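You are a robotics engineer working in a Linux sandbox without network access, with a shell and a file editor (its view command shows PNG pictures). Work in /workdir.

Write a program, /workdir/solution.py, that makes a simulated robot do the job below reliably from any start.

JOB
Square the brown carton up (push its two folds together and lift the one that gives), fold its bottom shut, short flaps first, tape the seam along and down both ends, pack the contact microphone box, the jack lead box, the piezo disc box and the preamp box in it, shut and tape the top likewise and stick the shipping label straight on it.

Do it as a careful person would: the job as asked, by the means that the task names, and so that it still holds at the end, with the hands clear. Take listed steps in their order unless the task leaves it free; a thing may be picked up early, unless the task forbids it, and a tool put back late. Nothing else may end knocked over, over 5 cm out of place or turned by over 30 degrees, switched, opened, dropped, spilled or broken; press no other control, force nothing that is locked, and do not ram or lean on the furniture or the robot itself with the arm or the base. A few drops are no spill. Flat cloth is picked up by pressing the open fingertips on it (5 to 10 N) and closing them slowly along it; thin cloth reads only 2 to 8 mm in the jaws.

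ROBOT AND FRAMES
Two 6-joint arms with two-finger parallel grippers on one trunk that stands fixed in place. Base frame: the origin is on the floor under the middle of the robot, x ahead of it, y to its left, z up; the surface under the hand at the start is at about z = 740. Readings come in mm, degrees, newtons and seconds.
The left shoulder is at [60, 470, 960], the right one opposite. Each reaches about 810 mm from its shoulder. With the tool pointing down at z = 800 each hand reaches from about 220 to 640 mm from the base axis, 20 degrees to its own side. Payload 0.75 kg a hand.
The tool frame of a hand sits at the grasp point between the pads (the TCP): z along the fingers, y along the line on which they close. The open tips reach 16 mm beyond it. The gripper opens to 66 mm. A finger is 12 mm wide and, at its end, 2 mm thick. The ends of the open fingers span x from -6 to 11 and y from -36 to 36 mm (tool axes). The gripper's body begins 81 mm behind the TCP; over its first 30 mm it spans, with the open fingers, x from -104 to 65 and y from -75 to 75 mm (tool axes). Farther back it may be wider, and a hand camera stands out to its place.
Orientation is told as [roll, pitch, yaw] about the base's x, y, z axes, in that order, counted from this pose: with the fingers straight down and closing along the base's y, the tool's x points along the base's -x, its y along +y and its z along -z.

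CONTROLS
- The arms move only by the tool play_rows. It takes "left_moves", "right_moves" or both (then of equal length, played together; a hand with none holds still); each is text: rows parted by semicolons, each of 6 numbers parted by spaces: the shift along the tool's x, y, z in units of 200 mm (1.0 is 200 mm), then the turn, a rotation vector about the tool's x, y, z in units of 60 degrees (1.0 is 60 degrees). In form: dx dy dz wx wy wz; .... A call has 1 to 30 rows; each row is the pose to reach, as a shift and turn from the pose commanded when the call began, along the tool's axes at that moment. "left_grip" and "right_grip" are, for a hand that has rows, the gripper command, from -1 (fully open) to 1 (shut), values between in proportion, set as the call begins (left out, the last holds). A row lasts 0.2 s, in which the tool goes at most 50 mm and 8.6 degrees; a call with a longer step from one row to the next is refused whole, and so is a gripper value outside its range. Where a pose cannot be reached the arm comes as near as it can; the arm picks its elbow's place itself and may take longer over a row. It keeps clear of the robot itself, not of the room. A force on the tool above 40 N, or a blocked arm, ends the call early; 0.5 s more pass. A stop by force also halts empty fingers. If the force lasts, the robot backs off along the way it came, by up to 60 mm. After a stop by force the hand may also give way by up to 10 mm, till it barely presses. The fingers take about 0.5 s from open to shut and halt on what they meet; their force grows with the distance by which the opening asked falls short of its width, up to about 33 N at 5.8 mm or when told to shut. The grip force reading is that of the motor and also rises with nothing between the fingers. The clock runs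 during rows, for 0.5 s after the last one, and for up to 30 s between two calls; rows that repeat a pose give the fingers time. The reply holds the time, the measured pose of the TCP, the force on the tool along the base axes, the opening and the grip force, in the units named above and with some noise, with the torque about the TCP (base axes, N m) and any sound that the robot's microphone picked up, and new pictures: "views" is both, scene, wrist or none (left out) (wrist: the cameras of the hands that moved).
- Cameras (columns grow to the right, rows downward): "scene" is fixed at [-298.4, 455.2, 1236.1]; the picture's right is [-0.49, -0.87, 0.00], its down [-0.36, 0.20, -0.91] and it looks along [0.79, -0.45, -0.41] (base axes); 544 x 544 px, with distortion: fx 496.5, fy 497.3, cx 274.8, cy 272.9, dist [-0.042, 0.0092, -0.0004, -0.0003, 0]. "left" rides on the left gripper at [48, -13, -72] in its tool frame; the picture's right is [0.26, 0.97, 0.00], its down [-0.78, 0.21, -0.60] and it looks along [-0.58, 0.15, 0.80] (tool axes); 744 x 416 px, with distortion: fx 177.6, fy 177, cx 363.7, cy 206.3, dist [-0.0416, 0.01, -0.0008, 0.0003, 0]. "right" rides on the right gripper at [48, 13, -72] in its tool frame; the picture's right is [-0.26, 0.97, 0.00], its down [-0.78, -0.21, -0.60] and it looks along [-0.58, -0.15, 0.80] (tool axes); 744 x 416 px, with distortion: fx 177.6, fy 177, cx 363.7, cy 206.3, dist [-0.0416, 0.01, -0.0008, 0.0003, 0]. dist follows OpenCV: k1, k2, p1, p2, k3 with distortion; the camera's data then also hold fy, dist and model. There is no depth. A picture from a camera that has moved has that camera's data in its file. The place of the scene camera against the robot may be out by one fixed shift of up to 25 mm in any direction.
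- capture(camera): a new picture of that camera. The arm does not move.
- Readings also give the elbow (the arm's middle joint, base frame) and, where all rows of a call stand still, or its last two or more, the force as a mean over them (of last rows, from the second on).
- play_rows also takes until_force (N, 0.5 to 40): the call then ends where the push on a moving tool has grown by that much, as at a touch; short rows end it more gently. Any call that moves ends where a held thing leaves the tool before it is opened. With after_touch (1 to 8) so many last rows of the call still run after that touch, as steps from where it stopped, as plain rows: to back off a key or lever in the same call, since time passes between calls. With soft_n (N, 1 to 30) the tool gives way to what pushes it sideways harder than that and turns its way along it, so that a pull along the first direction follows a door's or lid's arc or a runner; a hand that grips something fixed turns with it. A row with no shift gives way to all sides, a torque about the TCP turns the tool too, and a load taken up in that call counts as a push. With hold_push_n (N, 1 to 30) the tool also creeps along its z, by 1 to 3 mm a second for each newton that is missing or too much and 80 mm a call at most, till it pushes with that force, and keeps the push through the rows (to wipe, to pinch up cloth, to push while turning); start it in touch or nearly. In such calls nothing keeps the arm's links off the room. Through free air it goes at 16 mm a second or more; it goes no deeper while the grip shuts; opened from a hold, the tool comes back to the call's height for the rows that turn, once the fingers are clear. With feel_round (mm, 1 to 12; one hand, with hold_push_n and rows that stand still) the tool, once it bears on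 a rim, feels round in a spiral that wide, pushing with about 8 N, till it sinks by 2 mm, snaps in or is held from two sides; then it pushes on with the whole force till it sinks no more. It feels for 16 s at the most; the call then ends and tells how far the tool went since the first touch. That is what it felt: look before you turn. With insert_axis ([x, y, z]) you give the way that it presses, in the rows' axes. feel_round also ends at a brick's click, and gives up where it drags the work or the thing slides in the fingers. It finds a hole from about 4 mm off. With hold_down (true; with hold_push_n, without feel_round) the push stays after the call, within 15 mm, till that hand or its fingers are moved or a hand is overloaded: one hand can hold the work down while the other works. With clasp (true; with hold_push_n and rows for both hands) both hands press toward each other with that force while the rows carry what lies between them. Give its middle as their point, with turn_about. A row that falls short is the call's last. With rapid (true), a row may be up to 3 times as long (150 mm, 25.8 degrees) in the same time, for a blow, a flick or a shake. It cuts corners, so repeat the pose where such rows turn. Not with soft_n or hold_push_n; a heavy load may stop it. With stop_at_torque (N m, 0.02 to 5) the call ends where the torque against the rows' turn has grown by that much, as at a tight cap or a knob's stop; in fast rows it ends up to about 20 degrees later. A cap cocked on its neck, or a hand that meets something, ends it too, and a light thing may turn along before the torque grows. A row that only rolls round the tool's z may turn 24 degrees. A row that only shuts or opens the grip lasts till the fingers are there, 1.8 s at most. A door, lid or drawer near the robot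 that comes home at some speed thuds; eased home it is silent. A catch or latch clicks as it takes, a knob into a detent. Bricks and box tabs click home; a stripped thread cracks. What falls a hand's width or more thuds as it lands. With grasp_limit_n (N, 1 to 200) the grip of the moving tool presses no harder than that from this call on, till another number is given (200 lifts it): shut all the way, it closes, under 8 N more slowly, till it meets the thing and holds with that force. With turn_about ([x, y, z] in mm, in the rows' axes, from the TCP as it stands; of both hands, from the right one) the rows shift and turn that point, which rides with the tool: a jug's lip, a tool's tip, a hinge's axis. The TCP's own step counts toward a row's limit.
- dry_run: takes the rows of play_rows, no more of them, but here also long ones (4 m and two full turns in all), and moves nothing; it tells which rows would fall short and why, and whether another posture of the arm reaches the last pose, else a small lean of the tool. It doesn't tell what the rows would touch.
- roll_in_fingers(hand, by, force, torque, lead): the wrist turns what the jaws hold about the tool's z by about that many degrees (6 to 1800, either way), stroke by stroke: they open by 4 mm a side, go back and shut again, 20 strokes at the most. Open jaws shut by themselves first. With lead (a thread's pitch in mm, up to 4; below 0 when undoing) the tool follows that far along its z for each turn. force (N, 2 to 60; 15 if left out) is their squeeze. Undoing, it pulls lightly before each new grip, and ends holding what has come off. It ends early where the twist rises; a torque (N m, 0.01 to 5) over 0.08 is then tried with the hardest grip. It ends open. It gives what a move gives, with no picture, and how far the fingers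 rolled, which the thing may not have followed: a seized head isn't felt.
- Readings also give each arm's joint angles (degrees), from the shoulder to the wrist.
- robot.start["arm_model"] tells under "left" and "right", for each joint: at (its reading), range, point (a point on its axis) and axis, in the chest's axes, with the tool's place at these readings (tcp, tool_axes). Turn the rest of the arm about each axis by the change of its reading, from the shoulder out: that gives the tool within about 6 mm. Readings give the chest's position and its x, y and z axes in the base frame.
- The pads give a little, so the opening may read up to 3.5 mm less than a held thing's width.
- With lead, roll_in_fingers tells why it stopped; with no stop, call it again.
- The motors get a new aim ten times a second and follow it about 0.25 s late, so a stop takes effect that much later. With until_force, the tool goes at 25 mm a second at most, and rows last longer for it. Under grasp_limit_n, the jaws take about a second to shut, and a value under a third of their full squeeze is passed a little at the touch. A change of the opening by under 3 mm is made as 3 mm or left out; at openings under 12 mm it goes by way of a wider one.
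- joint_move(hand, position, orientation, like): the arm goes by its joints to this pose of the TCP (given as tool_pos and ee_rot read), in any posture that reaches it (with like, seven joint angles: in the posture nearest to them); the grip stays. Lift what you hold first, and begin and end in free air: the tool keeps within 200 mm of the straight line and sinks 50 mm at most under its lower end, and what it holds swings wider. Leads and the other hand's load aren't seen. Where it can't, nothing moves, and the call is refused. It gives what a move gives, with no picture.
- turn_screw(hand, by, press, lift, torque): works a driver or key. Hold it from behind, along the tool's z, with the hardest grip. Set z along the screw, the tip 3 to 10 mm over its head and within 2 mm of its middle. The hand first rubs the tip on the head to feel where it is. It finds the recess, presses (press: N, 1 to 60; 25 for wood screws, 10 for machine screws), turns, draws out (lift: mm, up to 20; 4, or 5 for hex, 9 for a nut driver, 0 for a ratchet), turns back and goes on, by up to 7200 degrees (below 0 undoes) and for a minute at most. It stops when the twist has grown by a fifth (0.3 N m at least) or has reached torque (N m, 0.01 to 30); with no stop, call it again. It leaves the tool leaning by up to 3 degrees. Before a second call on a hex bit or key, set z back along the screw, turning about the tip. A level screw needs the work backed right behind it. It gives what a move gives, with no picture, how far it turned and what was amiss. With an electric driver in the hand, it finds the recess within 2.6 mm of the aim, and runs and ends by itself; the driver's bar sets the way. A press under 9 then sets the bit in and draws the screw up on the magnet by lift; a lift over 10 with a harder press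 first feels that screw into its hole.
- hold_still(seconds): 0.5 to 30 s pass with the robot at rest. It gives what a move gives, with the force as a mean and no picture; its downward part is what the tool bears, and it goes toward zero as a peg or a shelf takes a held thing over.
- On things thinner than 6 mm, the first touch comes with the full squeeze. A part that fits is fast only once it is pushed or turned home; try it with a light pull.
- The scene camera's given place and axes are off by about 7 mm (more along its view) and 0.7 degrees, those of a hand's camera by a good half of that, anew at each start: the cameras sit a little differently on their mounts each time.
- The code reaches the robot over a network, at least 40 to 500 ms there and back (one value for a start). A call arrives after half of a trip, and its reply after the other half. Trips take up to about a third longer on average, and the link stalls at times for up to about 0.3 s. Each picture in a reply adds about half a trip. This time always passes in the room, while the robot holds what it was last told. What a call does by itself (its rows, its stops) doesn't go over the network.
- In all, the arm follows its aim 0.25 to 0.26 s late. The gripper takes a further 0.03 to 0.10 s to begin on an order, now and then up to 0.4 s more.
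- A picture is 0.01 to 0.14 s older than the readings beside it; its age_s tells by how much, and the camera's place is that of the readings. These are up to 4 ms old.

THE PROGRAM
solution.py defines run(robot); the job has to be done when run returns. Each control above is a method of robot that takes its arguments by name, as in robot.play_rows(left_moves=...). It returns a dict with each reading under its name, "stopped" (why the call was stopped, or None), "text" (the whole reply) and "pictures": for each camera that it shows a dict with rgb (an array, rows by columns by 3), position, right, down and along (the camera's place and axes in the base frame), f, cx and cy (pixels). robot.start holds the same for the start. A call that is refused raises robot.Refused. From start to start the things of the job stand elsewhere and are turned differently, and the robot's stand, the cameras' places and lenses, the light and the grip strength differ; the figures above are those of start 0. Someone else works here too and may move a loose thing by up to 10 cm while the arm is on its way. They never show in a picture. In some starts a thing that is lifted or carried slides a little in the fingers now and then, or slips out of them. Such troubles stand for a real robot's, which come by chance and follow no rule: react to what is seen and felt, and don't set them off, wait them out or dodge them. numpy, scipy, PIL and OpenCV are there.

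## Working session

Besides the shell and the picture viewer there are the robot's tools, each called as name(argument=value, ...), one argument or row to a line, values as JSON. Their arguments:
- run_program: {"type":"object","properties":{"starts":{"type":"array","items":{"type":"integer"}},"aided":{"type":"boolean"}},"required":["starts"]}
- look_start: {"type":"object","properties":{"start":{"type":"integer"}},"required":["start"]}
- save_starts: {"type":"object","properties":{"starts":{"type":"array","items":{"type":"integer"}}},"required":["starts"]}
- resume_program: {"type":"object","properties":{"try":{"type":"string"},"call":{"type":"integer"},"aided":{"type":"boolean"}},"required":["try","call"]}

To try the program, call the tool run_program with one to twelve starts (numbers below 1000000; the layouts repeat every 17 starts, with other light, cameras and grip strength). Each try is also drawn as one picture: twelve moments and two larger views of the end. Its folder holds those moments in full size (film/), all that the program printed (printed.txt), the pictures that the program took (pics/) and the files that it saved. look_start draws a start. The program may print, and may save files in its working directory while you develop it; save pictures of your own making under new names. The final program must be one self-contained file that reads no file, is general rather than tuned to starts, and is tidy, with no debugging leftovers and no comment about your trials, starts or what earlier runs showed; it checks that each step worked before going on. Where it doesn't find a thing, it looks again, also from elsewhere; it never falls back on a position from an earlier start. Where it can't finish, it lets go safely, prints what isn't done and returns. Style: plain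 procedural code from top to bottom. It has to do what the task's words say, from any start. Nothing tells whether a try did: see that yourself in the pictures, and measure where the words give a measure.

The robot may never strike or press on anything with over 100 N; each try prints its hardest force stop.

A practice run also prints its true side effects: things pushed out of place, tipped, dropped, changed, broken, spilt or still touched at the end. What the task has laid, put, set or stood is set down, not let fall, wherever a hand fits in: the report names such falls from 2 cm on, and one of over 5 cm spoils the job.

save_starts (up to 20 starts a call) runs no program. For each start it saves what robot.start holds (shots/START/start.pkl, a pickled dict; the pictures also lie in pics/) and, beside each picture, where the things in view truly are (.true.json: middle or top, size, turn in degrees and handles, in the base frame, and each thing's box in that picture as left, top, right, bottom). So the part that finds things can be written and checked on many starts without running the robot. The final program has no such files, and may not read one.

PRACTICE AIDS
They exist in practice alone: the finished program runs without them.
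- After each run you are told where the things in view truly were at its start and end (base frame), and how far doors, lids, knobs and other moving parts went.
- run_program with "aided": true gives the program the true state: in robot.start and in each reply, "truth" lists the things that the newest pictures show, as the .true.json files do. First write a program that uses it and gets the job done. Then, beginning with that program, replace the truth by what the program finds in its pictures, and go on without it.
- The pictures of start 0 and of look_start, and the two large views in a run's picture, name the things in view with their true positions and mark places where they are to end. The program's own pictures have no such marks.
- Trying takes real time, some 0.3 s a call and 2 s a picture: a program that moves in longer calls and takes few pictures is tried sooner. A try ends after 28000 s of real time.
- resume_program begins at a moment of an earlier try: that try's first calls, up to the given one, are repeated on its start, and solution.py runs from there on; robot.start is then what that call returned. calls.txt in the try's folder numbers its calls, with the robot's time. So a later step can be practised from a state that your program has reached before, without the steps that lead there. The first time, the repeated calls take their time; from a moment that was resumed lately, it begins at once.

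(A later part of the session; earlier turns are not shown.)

View /workdir/v/m.png

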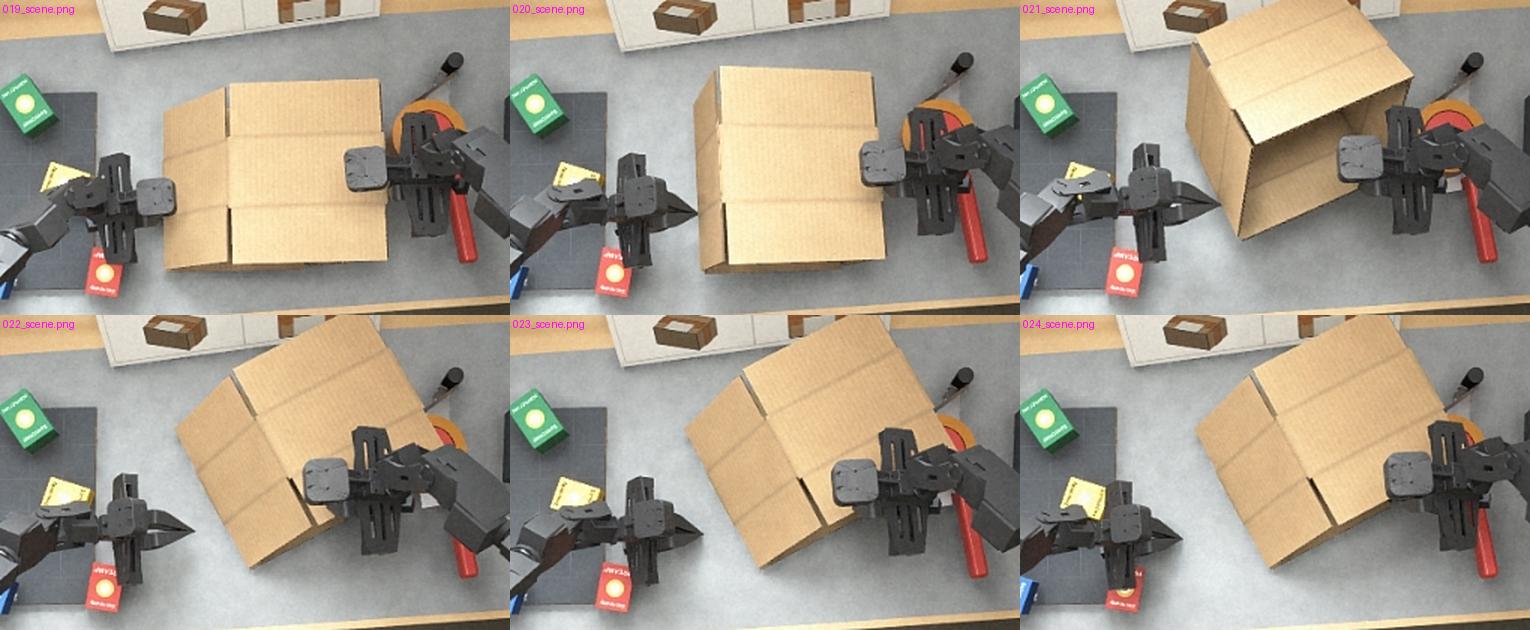

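```bash
cd /workdir; ls; ls dev runs; cat dev/base.py dev/kin.py dev/dbg.py
```

```text
__pycache__
dev
l.sh
mk.sh
pics
runs
shots
solution.py
start0
v
dev:
a1.py
a2.py
a3.py
a4.py
a5.py
a6.py
a7.py
a8.py
base.py
dbg.py
e1.py
e2.py
e3.py
e4.py
e5.py
e6.py
e7.py
e8.py
e9.py
kin.py
lib.py
mont.py
vis.py

runs:
002_start2
003_start2
004_start2
005_start3
006_start2
006_start3
007_start3
008_start2
009_start2
010_start2
011_start2
012_start2
013_start2
014_start2
015_start2
016_start2
017_start2
018_start2
019_start2
020_start2
021_start2
import time
import numpy as np
import cv2
from scipy.spatial.transform import Rotation as Rot, Slerp
from scipy.optimize import least_squares

HANDS = ("left", "right")
S = {}


class Failed(Exception):
    pass


def V(*a):
    return np.array(a, float)


def unit(v):
    return np.asarray(v, float) / np.linalg.norm(v)


EX, EY, EZ = np.eye(3)
DOWNWARD = np.diag([-1.0, 1.0, -1.0])


def turn(axis, deg):
    return Rot.from_rotvec(unit(axis) * deg, degrees=True).as_matrix()


def rpy(r, p, y):
    return Rot.from_euler("xyz", [r, p, y], degrees=True).as_matrix() @ DOWNWARD


def to_rpy(R):
    return Rot.from_matrix(R @ DOWNWARD).as_euler("xyz", degrees=True)


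def frame(z, x_hint):
    z = unit(z)
    x = unit(x_hint - z * np.dot(x_hint, z))
    return np.column_stack([x, np.cross(z, x), z])


def angle_between(A, B):
    return np.degrees(np.arccos(np.clip((np.trace(A.T @ B) - 1) / 2, -1, 1)))


SHOULDER = {"left": V(60, 470, 960), "right": V(60, -470, 960)}
MIRROR = {"left": -1.0, "right": 1.0}
UPPER, FORE, HAND, BEND = 305.9, 300.0, 199.8, np.radians(11.31)
LIMITS = np.array([[-170, 170], [-100, 68], [18, 174], [-170, 170], [-101, 122], [-169, 169]])
LAG = V(0.15, 0.55, 0.45, 0.3, 0.33, 0.3)
STIFFNESS = V(1.25, 4.0, 3.4, 1.3, 1.0, 0.3)


def rz(a):
    c, s = np.cos(a), np.sin(a)
    return np.array([[c, -s, 0], [s, c, 0], [0, 0, 1]])


def ry(a):
    c, s = np.cos(a), np.sin(a)
    return np.array([[c, 0, s], [0, 1, 0], [-s, 0, c]])


def chain(h, q):
    """Elbow, wrist, TCP and tool axes for six joint angles."""
    s, q = MIRROR[h], np.radians(q)
    A = rz(s * q[0])
    elbow = SHOULDER[h] + UPPER * A @ V(np.sin(q[1] + BEND), 0, np.cos(q[1] + BEND))
    B = A @ ry(q[1] + q[2])
    wrist = elbow + FORE * B[:, 2]
    R = B @ rz(s * q[3]) @ ry(q[4]) @ rz(s * q[5])
    return elbow, wrist, wrist + HAND * R[:, 2], R


def fk(h, q):
    return chain(h, q)[2:]


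def jacobian(h, q):
    """The TCP's shift (m) per radian of each joint."""
    p = fk(h, q)[0]
    return np.column_stack([(fk(h, q + d)[0] - p) / 1000 / np.radians(0.01) for d in np.eye(6) * 0.01])


def ik(h, p, R, near=None):
    """Joint angles for a pose, on the wrist branch next to `near`; None if out of reach."""
    w = p - HAND * R[:, 2] - SHOULDER[h]
    c = (w @ w - UPPER ** 2 - FORE ** 2) / (2 * UPPER * FORE)
    if abs(c) > 1:
        return None
    yaw, e, s = np.arctan2(w[1], w[0]), np.arccos(c), MIRROR[h]
    a = np.arctan2(np.hypot(w[0], w[1]), w[2]) - np.arctan2(FORE * np.sin(e), UPPER + FORE * np.cos(e))
    M = (rz(yaw) @ ry(a + e)).T @ R
    q = np.degrees([s * yaw, a - BEND, e + BEND, s * np.arctan2(M[1, 2], M[0, 2]),
                    np.arccos(np.clip(M[2, 2], -1, 1)), s * np.arctan2(M[2, 1], -M[2, 0])])
    if near is None:
        return q
    both = [q, q * V(1, 1, 1, 1, -1, 1) + V(0, 0, 0, 180, 0, 180)]
    both = [near + (b - near + 180) % 360 - 180 for b in both]
    return min(both, key=lambda b: np.abs(b - near).sum())


def allowed(q):
    return q is not None and bool(np.all(q > LIMITS[:, 0]) and np.all(q < LIMITS[:, 1]))


def read(h, rep=None):
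    rep = rep or S["last"]
    return np.array(rep[h + "_tool_pos"], float), rpy(*rep[h + "_ee_rot"])


def joints(h, rep=None):
    """The motors' joint angles."""
    return np.array((rep or S["last"])[h + "_joint angles"], float)[[0, 1, 3, 4, 5, 6]]


def where(h, rep=None):
    """The tool's pose, corrected by the calibrated joint offsets."""
    return fk(h, joints(h, rep) + S["offset"][h])


def resync(h):
    """Take the measured pose as the commanded one, as the robot does after a stop."""
    S["cmd"][h] = read(h)
    S["q"][h] = joints(h) + S["offset"][h]
    S["aim"][h] = where(h)
    S["way"][h] = np.zeros(6)
    S["trim"][h] = np.zeros(6)
    S["push"][h] = np.zeros(3)


def begin(robot):
    S.update(robot=robot, last=robot.start, cmd={}, aim={}, q={}, way={}, trim={}, push={})
    S["offset"] = {h: np.zeros(6) for h in HANDS}
    S["mount"] = {h: np.zeros(6) for h in HANDS}
    for h in HANDS:
        resync(h)


def line(a, b, n):
    turns = Slerp([0, 1], Rot.from_matrix([a[1], b[1]]))
    return [(a[0] + (b[0] - a[0]) * t, turns(t).as_matrix()) for t in np.arange(1, n + 1) / n]


def steps(a, b, mm, deg):
    return max(1, int(np.ceil(max(np.linalg.norm(b[0] - a[0]) / mm, angle_between(a[1], b[1]) / deg))))


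def follow(h, path, q=None):
    """Joint angles along a path of poses; None if one of them cannot be reached."""
    q, out = S["q"][h] if q is None else q, []
    for p, R in path:
        q = ik(h, p, R, q)
        if not allowed(None if q is None else q - S["offset"][h]):
            return None
        out.append(q)
    return out


def play_joints(plans, grips=None, push=None, **options):
    """One play_rows call along true joint angles, with the joints' friction and the wanted pushes (N) fed forward."""
    args, ends = dict(options), {}
    for h, plan in plans.items():
        p0, R0 = S["cmd"][h]
        way, before, rows = S["way"][h], S["q"][h], []
        f0 = S["push"][h]
        f1 = S["push"][h] = (push or {}).get(h, f0)
        for i, q in enumerate(plan):
            way = np.clip(way + (q - before) / 0.15, -1, 1)
            before = q
            force = f0 + (f1 - f0) * (i + 1) / len(plan)
            lead = jacobian(h, q).T @ force / STIFFNESS if force.any() else 0
            p, R = fk(h, q - S["offset"][h] + LAG * way + S["trim"][h] + lead)
            spin = Rot.from_matrix(R0.T @ R).as_rotvec(degrees=True)
            rows.append(" ".join("%.5f" % v for v in (*(R0.T @ (p - p0) / 200), *(spin / 60))))
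        args[h + "_moves"] = ";".join(rows)
        ends[h] = ((p, R), q, way)
    for h, width in (grips or {}).items():
        args[h + "_grip"] = float(np.clip(1 - width / 33, -1, 1))
    rep = S["last"] = S["robot"].play_rows(**args)
    for h, (cmd, q, way) in ends.items():
        servo_log(h, plans[h], cmd, way, rep)
        S["cmd"][h], S["q"][h], S["way"][h], S["aim"][h] = cmd, q, way, fk(h, q)
        if rep["stopped"] or "out of reach" in rep["text"] or "measured one" in rep["text"]:
            resync(h)
    return rep


def play(paths, grips=None, **options):
    """Run paths of poses (equal in length), in as many calls as they need."""
    plans = {h: follow(h, path) for h, path in paths.items()}
    for h, plan in plans.items():
        if plan is None:
            raise Failed("the %s arm cannot reach %s" % (h, np.round(paths[h][-1][0])))
    return play_plans(plans, grips, **options)


def play_plans(plans, grips=None, **options):
    n = len(next(iter(plans.values())))
    size = int(np.ceil(n / np.ceil(n / 22)))
    for i in range(0, n, size):
        part = {k: v for k, v in options.items() if k != "views" or i + size >= n}
        rep = play_joints({h: plan[i:i + size] for h, plan in plans.items()}, grips, **part)
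        if rep["stopped"]:
            break
    return rep


def go(goals, mm=30, deg=7, grips=None, **options):
    """Straight moves of one or both hands."""
    n = max(steps(S["aim"][h], g, mm, deg) for h, g in goals.items())
    return play({h: line(S["aim"][h], g, n) for h, g in goals.items()}, grips, **options)


def grip(h, width, rows=3, **options):
    return play_joints({h: [S["q"][h]] * rows}, {h: width}, **options)


def settle(hands, within=1.5, tries=3):
    """In free air: trim the commands till the tools stand where they were aimed."""
    for _ in range(tries):
        off = [h for h in hands if np.linalg.norm(where(h)[0] - S["aim"][h][0]) > within
               or angle_between(where(h)[1], S["aim"][h][1]) > within * 0.7]
        if not off:
            break
        for h in off:
            error = S["q"][h] - S["offset"][h] - joints(h)
            S["trim"][h] = S["trim"][h] + np.clip(error, -4, 4) * 0.9
        play_joints({h: [S["q"][h]] * 2 for h in off})


def postures(h, pose):
    """Both wrist branches for a pose, as far as they lie within the joint limits."""
    q = ik(h, *pose)
    if q is None:
        return []
    both = [(b + 180) % 360 - 180 for b in (q, q * V(1, 1, 1, 1, -1, 1) + V(0, 0, 0, 180, 0, 180))]
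    return [b for b in both if allowed(b - S["offset"][h])]


def posture_for(h, poses):
    """The posture at the first pose from which straight moves lead through all the others."""
    path = [poses[0]]
    for a, b in zip(poses, poses[1:]):
        path += line(a, b, steps(a, b, 25, 8))
    good = [q for q in postures(h, poses[0]) if follow(h, path, q) is not None]
    if not good:
        raise Failed("the %s arm has no posture for %s" % (h, np.round(poses[0][0])))
    return min(good, key=lambda q: np.abs(q - S["q"][h]).sum() + 100 * (q[4] * S["q"][h][4] < 0))


def joint_line(h, a, b, n=None):
    """Joint angles from a to b in n steps, or in as many as the speed limits need."""
    if n is None:
        poses = [fk(h, a + (b - a) * t) for t in np.linspace(0, 1, 21)]
        mm = max(np.linalg.norm(u[0] - v[0]) for u, v in zip(poses, poses[1:]))
        deg = max(angle_between(u[1], v[1]) for u, v in zip(poses, poses[1:]))
        n = int(np.ceil(max(20 * mm / 36, 20 * deg / 7, np.abs(b - a).max() / 8, 1)))
    return [a + (b - a) * t for t in np.arange(1, n + 1) / n]


def swing(goals, grips=None, **options):
    """Joint-space moves through free air to the given joint angles."""
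    n = max(len(joint_line(h, S["q"][h], q)) for h, q in goals.items())
    return play_plans({h: joint_line(h, S["q"][h], q, n) for h, q in goals.items()}, grips, **options)


CAL = {(370.7, 288.6): {"left": [-0.92, 0.06, -0.16, 3.3, -0.44, 0.44, 0.04, -0.5, 0.06, 2.69, -4.17, -2.72], "right": [0.92, 0.75, -0.79, -3.36, 1.86, 5.05, 0.25, -0.14, 0.11, -2.94, -3.35, -0.2]},
       (360.3, 351.8): {"left": [0.52, 0.16, 0.2, -1.24, -1.22, 0.21, -0.21, -0.05, -0.06, 4.76, 1.75, 4.13], "right": [-0.32, -0.15, 0.32, 0.52, 0.41, -3.79, 0.24, 0.03, 0, 0.91, -1.01, 2.35]}}


def dev_begin(robot):
    begin(robot)
    key = min(CAL, key=lambda k: abs(k[0] - robot.start["left_tool_pos"][0]) + abs(k[1] - robot.start["right_tool_pos"][0]))
    for h in HANDS:
        S["offset"][h], S["mount"][h] = np.array(CAL[key][h][:6]), np.array(CAL[key][h][6:])
        resync(h)


def save_state():
    import pickle
    pickle.dump({k: v for k, v in S.items() if k not in ("robot", "last")}, open("state_%07.1f.pkl" % S["last"]["time_s"], "wb"))


def load_state(robot, run):
    import pickle, glob
    begin(robot)
    files = glob.glob("/workdir/runs/%s/state_*.pkl" % run)
    f = min(files, key=lambda f: abs(float(f.split("_")[-1][:-4]) - robot.start["time_s"]))
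    print("state", f, "time", robot.start["time_s"])
    S.update(pickle.load(open(f, "rb")))


def truth(rep=None, names=("carton",)):
    rep = rep or S["last"]
    out = []
    for t in rep.get("truth", []):
        if any(n in t["name"] for n in names) and "leaflet" not in t["name"] and "inside" not in t["name"]:
            n = t["name"].replace("brown carton ", "").replace(" flap", "")
            if "now" in t:
                out.append("%s=%.0f" % ("".join(w[0] for w in n.replace("back", "K").split()), t["now"]))
            else:
                out.append("%s %s yaw %s tilt %s" % (n, [int(v) for v in t.get("centre")], t.get("yaw"), t.get("tilt")))
    log("   truth: " + " ".join(sorted(out)))


def log(s):
    with open("log.txt", "a") as f:
        f.write(s + "\n")


def forces(h, tag=""):
    r = S["last"] = S["robot"].hold_still(seconds=0.6)
    log("   %s F %s M %s grip %s w %s" % (tag, r.get(h + "_mean force", r[h + "_ft_force"]), r[h + "_wrist_torque"], r[h + "_gripper_force"], r[h + "_grip_width"]))


def show(tag="", hands=HANDS):
    r = S["last"]
    s = "%s t=%.1f %s" % (tag, r["time_s"], (r["stopped"] or "")[:70])
    for h in hands:
        p, R = where(h)
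        s += " | %s %s off %s F %s w %.1f" % (h[0], np.round(p).astype(int).tolist(), np.round(p - S["aim"][h][0]).astype(int).tolist(), np.round(r[h + "_ft_force"]).astype(int).tolist(), r[h + "_grip_width"])
    log(s.replace(", ", ","))
    save_state()


def snap(cam="scene", names=("carton",)):
    r = S["robot"].capture(camera=cam)
    truth(r, names)
    return r


def servo_log(h, plan, cmd, way, rep):
    import json
    qc = ik(h, *cmd, joints(h, rep))
    extra = [l for l in rep["text"].split("\n") if not l.startswith(("time_s", "left_", "right_", "chest", "truth", "picture", "scene")) and "joints allow" not in l]
    if extra:
        log("   !! " + " / ".join(extra)[:330])
    with open("servo.jsonl", "a") as f:
        f.write(json.dumps(dict(h=h, t=rep["time_s"], n=len(plan), q0=S["q"][h].tolist(), q1=plan[-1].tolist(), qp=(plan[-2] if len(plan) > 1 else S["q"][h]).tolist(), qc=None if qc is None else qc.tolist(), qm=joints(h, rep).tolist(), way=way.tolist(), F=rep[h + "_ft_force"], M=rep[h + "_wrist_torque"], stop=rep["stopped"])) + "\n")


def dry(h, poses):
    p0, R0 = S["cmd"][h]
    rows = []
    for p, R in poses:
        spin = Rot.from_matrix(R0.T @ R).as_rotvec(degrees=True)
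        rows.append(" ".join("%.5f" % v for v in (*(R0.T @ (p - p0) / 200), *(spin / 60))))
    return S["robot"].dry_run(**{h + "_moves": ";".join(rows)})
```

```bash
cd /workdir; cat dev/e5.py dev/e6.py; cat mk.sh l.sh; cat dev/mont.py; cat shots/2/pics/*scene*.true.json | head -150
```

```text
def edge(p, R): return (p - R @ V(-6, 0, 16), R)

def run(robot):
    dev_begin(robot)
    X, YL = 442, 190
    RL = frame(V(0, -0.38, -1), V(0, 1, 0))
    RR = frame(V(0, -0.1, -1), V(0, -1, 0))
    YR = YL - 360
    def both(dl, zl, dr, zr): return {"left": edge(V(X, YL + dl, zl), RL), "right": edge(V(X, YR - dr, zr), RR)}
    go(both(12, 820, 12, 820), grips={"left": 0, "right": 0}); show("above")
    go(both(12, 756, 12, 756), mm=15); show("down")
    go(both(12, 743, 12, 739), mm=4); show("table")
    go(both(2, 743, 2, 739), mm=2); show("in")
    for f in (10, 20):
        go(both(2, 743, 2, 739), push={"left": V(0, -f, 0), "right": V(0, f, 0)}); 
        play_joints({h: [S["q"][h]] * 3 for h in HANDS}); show("push%d" % f)
    snap("left"); snap("right")
    for z in (748, 758, 775):
        go(both(2, 743, 2, z), mm=2, views="scene"); show("up%d" % z); truth()
def edge(p, R, up=0): return (p - R @ V(-6, 0, 16 - up), R)
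def tip(p, R): return (p - 16 * R[:, 2], R)
def sind(a): return np.sin(np.radians(a))
def cosd(a): return np.cos(np.radians(a))

def run(robot):
    load_state(robot, "011_start2")
    X = 442
    def at(th, be, yb, tl, tr):
        RL = frame(V(0, -sind(tl), -cosd(tl)), EY)
        RR = frame(V(0, sind(tr), -cosd(tr)), -EY)
        return {"left": edge(V(X, yb - 2 + 210 * cosd(be), 743 + 210 * sind(be)), RL),
                "right": edge(V(X, yb - 4 - 150 * cosd(th - be), 747 + 150 * sind(th - be)), RR, 12)}
    keys = np.array([(16, 0, -16, 21, -6), (30, 0, -16, 21, 0), (55, 0, -70, 28, 15), (95, 18, -100, 52, 25), (128, 33, -100, 60, 28), (112, 12, -105, 60, 28), (92, 0, -105, 50, 28)], float)
    for k, f in zip(range(1, 7), (8, 1, 0, 0, 0, 0)):
        ps = [at(*(keys[k - 1] + (keys[k] - keys[k - 1]) * t)) for t in np.linspace(0, 1, 13)[1:]]
        play({h: [p[h] for p in ps] for h in HANDS}, push={"left": V(0, -f, 0), "right": V(0, f, 0)}, views="scene"); show("k%d" % k); truth()
    go({h: (S["aim"][h][0] + V(0, -MIRROR[h] * 45, 15), S["aim"][h][1]) for h in HANDS}, mm=8, views="scene"); show("off"); truth()
    robot.hold_still(seconds=10); snap()
#!/bin/bash
cd /workdir/dev && cat base.py kin.py dbg.py "$@" > ../solution.py && python3 -m py_compile ../solution.py
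#!/bin/bash
d=$(ls -td /workdir/runs/*/ | head -1); echo $d; cat $d/log.txt
import sys
from PIL import Image, ImageDraw
def mont(files, cols=2, scale=1.0, out='/workdir/v/m.png'):
    ims=[]
    for f in files:
        crop=None
        if '@' in f:
            f,c=f.split('@'); crop=tuple(int(v) for v in c.split(','))
        im=Image.open(f).convert('RGB')
        if crop: im=im.crop(crop)
        im=im.resize((int(im.width*scale),int(im.height*scale)),Image.LANCZOS)
        ImageDraw.Draw(im).text((3,3),f.split('/')[-1],fill=(255,0,255))
        ims.append(im)
    w=max(i.width for i in ims); h=max(i.height for i in ims)
    rows=(len(ims)+cols-1)//cols
    M=Image.new('RGB',(w*min(cols,len(ims)),h*rows))
    for k,i in enumerate(ims): M.paste(i,(w*(k%cols),h*(k//cols)))
    M.save(out)
if __name__=='__main__':
    mont(sys.argv[3:],int(sys.argv[1]),float(sys.argv[2]))
{"time_s": 0.0, "things": [{"name": "contact microphone box", "centre": [626.0, 345.0, 767.0], "size": [52.0, 78.0, 36.0], "yaw": 122.0, "tilt": 0, "foot_top_z": [749.0, 785.0], "box": [97, 168, 140, 213]}, {"name": "brown carton inside", "top": [432.0, 85.0, 818.0], "size": [198.0, 138.0], "yaw": -90.0}, {"name": "jack lead box", "centre": [378.0, 418.0, 765.0], "size": [50.0, 84.0, 32.0], "yaw": 158.0, "tilt": 0, "foot_top_z": [749.0, 781.0], "box": [65, 298, 111, 319]}, {"name": "piezo disc box", "centre": [503.0, 290.0, 763.0], "size": [48.0, 62.0, 28.0], "yaw": -22.0, "tilt": 0, "foot_top_z": [749.0, 777.0], "box": [127, 228, 163, 259]}, {"name": "preamp box", "centre": [370.0, 242.0, 762.0], "size": [46.0, 66.0, 34.0], "yaw": 78.0, "tilt": 12, "foot_top_z": [740.0, 785.0], "box": [156, 285, 182, 318]}, {"name": "shipping label", "centre": [504.0, -426.0, 815.0], "size": [76.0, 114.0, 0.0], "yaw":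 -98.0, "tilt": 0, "foot_top_z": [814.0, 816.0], "box": [455, 188, 492, 243]}, {"name": "brown carton back bottom flap", "centre": [388.0, -65.0, 751.0], "handles": [[358.0, -99.0, 751.0]], "moves": "turns", "axis": [0.0, -1.0, 0.0], "pivot": [426.0, -65.0, 751.0], "now": 0.0, "shut_open": [90.0, 0.0], "box": [261, 265, 356, 305]}, {"name": "brown carton front bottom flap", "centre": [388.0, 85.0, 742.0], "handles": [[358.0, 119.0, 742.0]], "moves": "turns", "axis": [0.0, 1.0, 0.0], "pivot": [426.0, 85.0, 742.0], "now": 0.0, "shut_open": [90.0, 0.0], "box": [196, 271, 270, 309]}, {"name": "brown carton left bottom flap", "centre": [392.0, 115.0, 748.0], "handles": [[362.0, 91.0, 749.0]], "moves": "turns", "axis": [0.0, -1.0, 0.03], "pivot": [430.0, 115.0, 748.0], "now": 0.0, "shut_open": [90.0, 0.0], "box": [194, 269, 261, 307]}, {"name": "order board", "centre": [503.0, 354.0, 744.0], "size": [200.0, 300.0, 9.0], "yaw": -93.0, "tilt": 0, "foot_top_z": [740.0, 749.0], "box": [73, 181, 165, 314]}, {"name": "brown carton back wall", "centre": [475.0, -65.0, 751.0], "moves": "turns", "axis": [-1.0, 0.0, 0.0], "pivot": [475.0, -170.0, 749.0], "now": 178.0, "shut_open": [90.0, 0.0], "box": [256, 221, 354, 271]}, {"name": "brown carton left wall", "centre": [475.0, 115.0, 748.0], "moves": "turns", "axis": [-1.0, 0.0, 0.0], "pivot": [475.0, 40.0, 749.0], "now": 2.0, "shut_open": [90.0, 0.0], "box": [191, 229, 259, 274]}, {"name": "brown carton left top flap", "centre": [557.0, 115.0, 748.0], "handles": [[587.0, 115.0, 748.0]], "moves": "turns", "axis": [0.0, 1.0, -0.03], "pivot": [519.0, 115.0, 748.0], "now": 0.0, "shut_open": [90.0, 0.0], "box": [191, 197, 256, 235]}, {"name": "brown carton back top flap", "centre": [561.0, -65.0, 751.0], "handles": [[591.0, -65.0, 751.0]], "moves":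 "turns", "axis": [0.0, 1.0, 0.0], "pivot": [523.0, -65.0, 751.0], "now": 0.0, "shut_open": [90.0, 0.0], "box": [256, 189, 348, 228]}, {"name": "brown carton front top flap", "centre": [561.0, 85.0, 742.0], "handles": [[591.0, 85.0, 742.0]], "moves": "turns", "axis": [0.0, -1.0, 0.0], "pivot": [523.0, 85.0, 742.0], "now": 0.0, "shut_open": [90.0, 0.0], "box": [191, 196, 258, 229]}, {"name": "red tape gun", "centre": [498.0, -258.0, 769.0], "size": [307.0, 125.0, 58.0], "yaw": 6.0, "tilt": 0, "foot_top_z": [740.0, 798.0], "handles": [[407.0, -284.0, 769.0]], "box": [358, 155, 418, 296]}]}
```

View /workdir/start0/pics/000_scene.png

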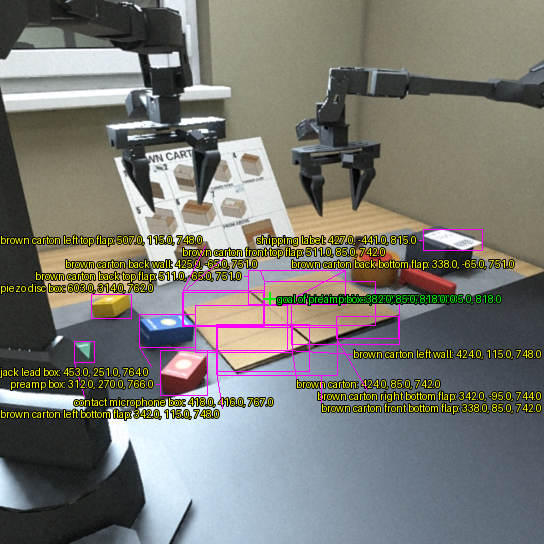

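View /workdir/runs/021_start2/film.png

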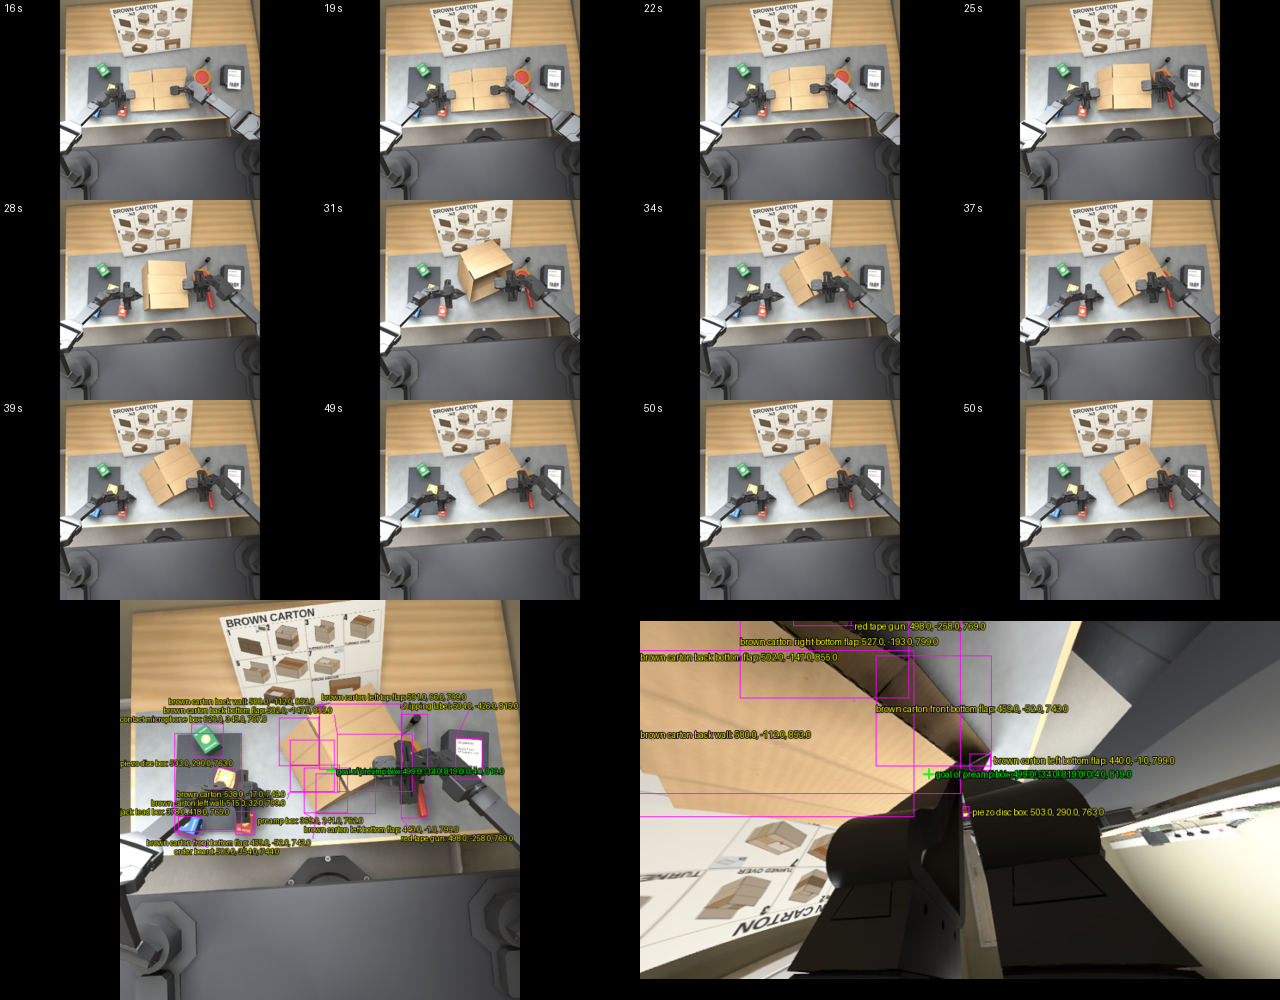

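```bash
cd /workdir; ls v pics start0/pics runs/021_start2 runs/021_start2/film; cat runs/021_start2/log.txt; cat runs/011_start2/log.txt; cat dev/e7.py dev/e8.py dev/vis.py
```

```text
pics:

runs/021_start2:
calls.txt
film
film.png
log.txt
pics
printed.txt
servo.jsonl
solution.py
state_00021.6.pkl
state_00024.7.pkl
state_00027.8.pkl
state_00030.8.pkl
state_00033.9.pkl
state_00037.0.pkl
state_00038.8.pkl

runs/021_start2/film:
00_16s.png
01_19s.png
02_22s.png
03_25s.png
04_28s.png
05_31s.png
06_34s.png
07_37s.png
08_39s.png
09_49s.png
10_50s.png
11_50s.png

start0/pics:
000_left.json
000_left.png
000_right.json
000_right.png
000_scene.json
000_scene.png

v:
fit.pkl
m.png
scene_0.png
scene_12.png
scene_6.png
z.png
k1 t=21.6  | l [445,199,757] off [3,-4,1] F [-5,11,3] w 0.0 | r [446,-154,825] off [4,2,-1] F [8,-2,-1] w 0.0
   truth: Kb=0 Kw=150 brown carton [481, 88, 742] yaw -90.0 tilt 0 fb=0 lb=0 lw=30 rb=0 rt=-0 rw=30
k2 t=24.7  | l [453,159,757] off [11,9,3] F [-7,8,9] w 0.0 | r [444,-172,867] off [2,-5,-6] F [9,2,0] w 0.0
   truth: Kb=0 Kw=135 brown carton [484, 44, 746] yaw -93.0 tilt 2 fb=0 lb=0 lt=0 lw=45 rb=0 rt=-0 rw=45
k3 t=27.8  | l [445,119,805] off [3,5,-8] F [5,-1,-4] w 0.0 | r [444,-151,890] off [2,-6,-4] F [9,2,0] w 0.0
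   truth: Kb=0 Kt=0 Kw=91 brown carton [479, 7, 770] yaw -91.0 tilt 15 fb=0 lb=0 lt=0 lw=89 rb=0 rt=-0 rw=89
k4 t=30.8  | l [445,95,853] off [3,4,-7] F [2,-1,-5] w 0.0 | r [444,-101,897] off [2,-3,0] F [-7,-5,1] w 0.0
   truth: Kb=-1 Kw=120 brown carton [528, 0, 805] yaw -68.0 tilt 30 fb=-1 ft=2 lb=1 lt=0 lw=60 rb=5 rw=60
k5 t=33.9  | l [443,113,790] off [1,-2,0] F [-5,2,4] w 0.0 | r [442,-90,894] off [0,0,-2] F [-7,-5,0] w 0.0
   truth: Kb=-2 Kw=134 brown carton [538, -17, 742] yaw -66.0 tilt 0 fb=1 ft=1 lb=-0 lt=0 lw=46 rb=5 rw=46
k6 t=37.0  | l [444,119,755] off [2,0,6] F [-14,13,20] w 0.0 | r [440,-111,890] off [-2,0,-7] F [9,6,-2] w 0.0
   truth: Kb=-2 Kw=134 brown carton [538, -17, 742] yaw -66.0 tilt 0 fb=1 ft=1 lb=-0 lt=0 lw=46 rb=5 rw=46
off t=38.8  | l [439,164,758] off [-3,0,-6] F [6,-4,-7] w 0.0 | r [440,-156,908] off [-2,0,-5] F [8,5,-2] w 0.0
   truth: Kb=-2 Kw=134 brown carton [538, -17, 742] yaw -66.0 tilt 0 fb=1 lb=-0 lt=0 lw=46 rb=5 rw=46
   truth: Kb=-2 Kw=134 brown carton [538, -17, 742] yaw -66.0 tilt 0 fb=1 lb=-0 lt=0 lw=46 rb=5 rw=46
above t=3.4  | l [443,213,832] off [1,0,-1] F [-5,4,1] w 0.0 | r [442,-185,835] off [0,1,-2] F [1,0,3] w 0.0
down t=5.0  | l [442,215,768] off [0,1,-1] F [0,1,3] w 0.0 | r [442,-185,771] off [0,1,-2] F [1,0,3] w 0.0
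table t=6.7  | l [441,216,757] off [-1,2,1] F [-10,5,13] w 0.0 | r [442,-185,754] off [0,2,-1] F [1,2,4] w 0.0
in t=8.5  | l [446,211,757] off [4,8,1] F [-13,11,14] w 0.0 | r [441,-176,755] off [-1,0,-1] F [-7,-7,2] w 0.0
push10 t=10.5  | l [445,203,757] off [3,-1,1] F [-7,15,3] w 0.0 | r [441,-170,755] off [-1,6,0] F [-7,-16,3] w 0.0
push20 t=12.5  | l [446,202,756] off [4,-1,0] F [-4,22,3] w 0.0 | r [445,-170,756] off [3,6,0] F [-7,-26,2] w 0.0
   truth: Kb=0 Kt=0 Kw=178 brown carton [481, 92, 743] yaw -90.0 tilt 0 fb=0 lb=0 lt=0 lw=2
   truth: Kb=0 Kw=178 brown carton [481, 92, 743] yaw -90.0 tilt 0 fb=0 lb=0 lw=2 rb=-0 rt=-0 rw=2
up748 t=14.4  | l [446,203,756] off [4,0,0] F [-4,22,2] w 0.0 | r [446,-170,760] off [4,7,-4] F [6,-16,-5] w 0.0
   truth: Kb=0 Kw=176 brown carton [481, 92, 742] yaw -90.0 tilt 0 fb=0 lb=0 lw=4 rb=-0 rt=-0 rw=4
up758 t=16.1  | l [446,203,756] off [4,-1,1] F [-5,23,2] w 0.0 | r [449,-168,773] off [7,8,-1] F [9,-13,-4] w 0.0
   truth: Kb=0 Kw=171 brown carton [482, 92, 742] yaw -90.0 tilt 0 fb=0 lb=0 lw=9 rb=0 rt=-0 rw=9
up775 t=18.5  | l [445,200,757] off [3,-4,1] F [-4,20,1] w 0.0 | r [448,-167,792] off [6,9,1] F [4,-16,-3] w 0.0
   truth: Kb=0 Kw=164 brown carton [481, 89, 742] yaw -90.0 tilt 0 fb=0 lb=0 lw=16 rb=0 rt=-0 rw=16
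def run(robot):
    dev_begin(robot)
    G = turn(EZ, 6); g0 = V(498, -258, 769)
    p = g0 + G @ V(-45, -16.3, -2)
    R = frame(-EZ, -G[:, 0])
    go({"right": (p + V(0, 0, 90), R)}, grips={"right": 66}, views="wrist"); show("above", ["right"]); truth(names=("gun",))
    go({"right": (p, R)}, mm=15, views="wrist"); show("at", ["right"])
    grip("right", 0, views="wrist"); show("shut", ["right"]); truth(names=("gun",)); forces("right")
    go({"right": (p + V(0, 0, 15), R)}, mm=5, views="both"); show("up", ["right"]); truth(names=("gun",)); forces("right")
    go({"right": (p + V(0, 0, 100), R)}, mm=10, views="both"); show("up", ["right"]); truth(names=("gun",)); forces("right")
    robot.hold_still(seconds=5); snap("right", ("gun",))
    go({"right": (p + V(0, 0, 95), R)}, mm=10); show("dn", ["right"]); forces("right")
    go({"right": (p + V(0, 0, 230), R)}, mm=20); show("up", ["right"]); forces("right")
    R2 = frame(V(1, 0, 0), EZ)
    go({"right": (V(450, -120, 1010), R2)}, mm=15, deg=5, views="both"); show("horizontal", ["right"]); truth(names=("gun",)); forces("right")
    snap("left", ("gun",))
def run(robot):
    load_state(robot, "013_start2")
    GT = np.column_stack([V(-0.8, 0, 0.6), V(0, 1, 0), V(-0.6, 0, -0.8)])
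    roller = V(-42, 17, 32) + GT @ V(141.5, -50.5, 0)
    def at(y, z, lean, x=475):
        G = turn(EX, lean) @ np.column_stack([-EZ, -EY, -EX])
        R = G @ GT.T
        return V(x, y, z) - R @ roller, R
    RL = frame(V(0, -0.8, -1), V(0, -1, 0))
    go({"left": (V(475, 170, 790), RL), "right": at(-140, 800, 0)}, grips={"left": 66}, mm=20, deg=5); show("above")
    go({"left": (V(475, 170, 756), RL)}, mm=5); show("pin")
    for x, lean, z in [(375, 0, 755), (475, 30, 755), (475, -30, 750), (420, 0, 740)]:
        go({"right": at(-130, 800, lean, x)}, mm=25, deg=5)
        go({"right": at(-130, z, lean, x)}, mm=8); show("down %s" % [x, lean], ["right"])
        go({"right": at(-60, z, lean, x)}, mm=6); show("roll", ["right"]); forces("right")
        go({"right": at(-50, 820, lean, x)}, mm=8); show("lift", ["right"]); forces("right"); snap("left", ("gun", "tape"))
    go({"right": at(-250, 900, 0)}, mm=25, deg=5, views="scene")
import json, numpy as np, cv2
from PIL import Image
def load(path):
    path=path.replace('.png','')
    c=json.load(open(path+'.json'))
    c={k:(np.array(v,float) if isinstance(v,list) else v) for k,v in c.items()}
    c['rgb']=np.array(Image.open(path+'.png').convert('RGB'))
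    return c
def proj(c,P):
    d=np.asarray(P,float)-c['position']
    z=d@c['along']; z=np.where(z>1,z,1e-3)
    x=d@c['right']/z; y=d@c['down']/z
    k1,k2,p1,p2,k3=c['dist']; r2=np.minimum(x*x+y*y,20); f=1+k1*r2+k2*r2*r2
    return np.stack([c['cx']+c['f']*(x*f+2*p1*x*y+p2*(r2+2*x*x)), c['cy']+c['fy']*(y*f+p1*(r2+2*y*y)+2*p2*x*y)],-1)
def ray(c,uv):
    uv=np.asarray(uv,float).reshape(-1,1,2)
    K=np.array([[c['f'],0,c['cx']],[0,c['fy'],c['cy']],[0,0,1]])
    n=cv2.undistortPointsIter(uv,K,c['dist'],None,None,(3,50,1e-8)).reshape(-1,2)
    return n[:,:1]*c['right']+n[:,1:]*c['down']+c['along']
def onz(c,uv,z):
    r=ray(c,uv); return c['position']+r*((z-c['position'][2])/r[:,2])[:,None]
def top(c,z,x0,x1,y0,y1,s=2,grid=50):
    xs=x1-np.arange(int((x1-x0)*s))/s; ys=y1-np.arange(int((y1-y0)*s))/s
    X,Y=np.meshgrid(xs,ys,indexing='ij')
    uv=proj(c,np.stack([X,Y,X*0+z],-1)).astype(np.float32)
    im=cv2.remap(c['rgb'],uv[...,0],uv[...,1],cv2.INTER_CUBIC)
    if grid:
        for x in range(int(np.ceil(x0/grid))*grid,int(x1),grid):
            r=int((x1-x)*s); im[r:r+1,::4]=(0,255,255); cv2.putText(im,str(x),(2,r-2),0,0.4,(0,255,255),1)
        for y in range(int(np.ceil(y0/grid))*grid,int(y1),grid):
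            r=int((y1-y)*s); im[::4,r:r+1]=(0,255,255); cv2.putText(im,str(y),(r+2,12),0,0.4,(0,255,255),1)
    return im
```

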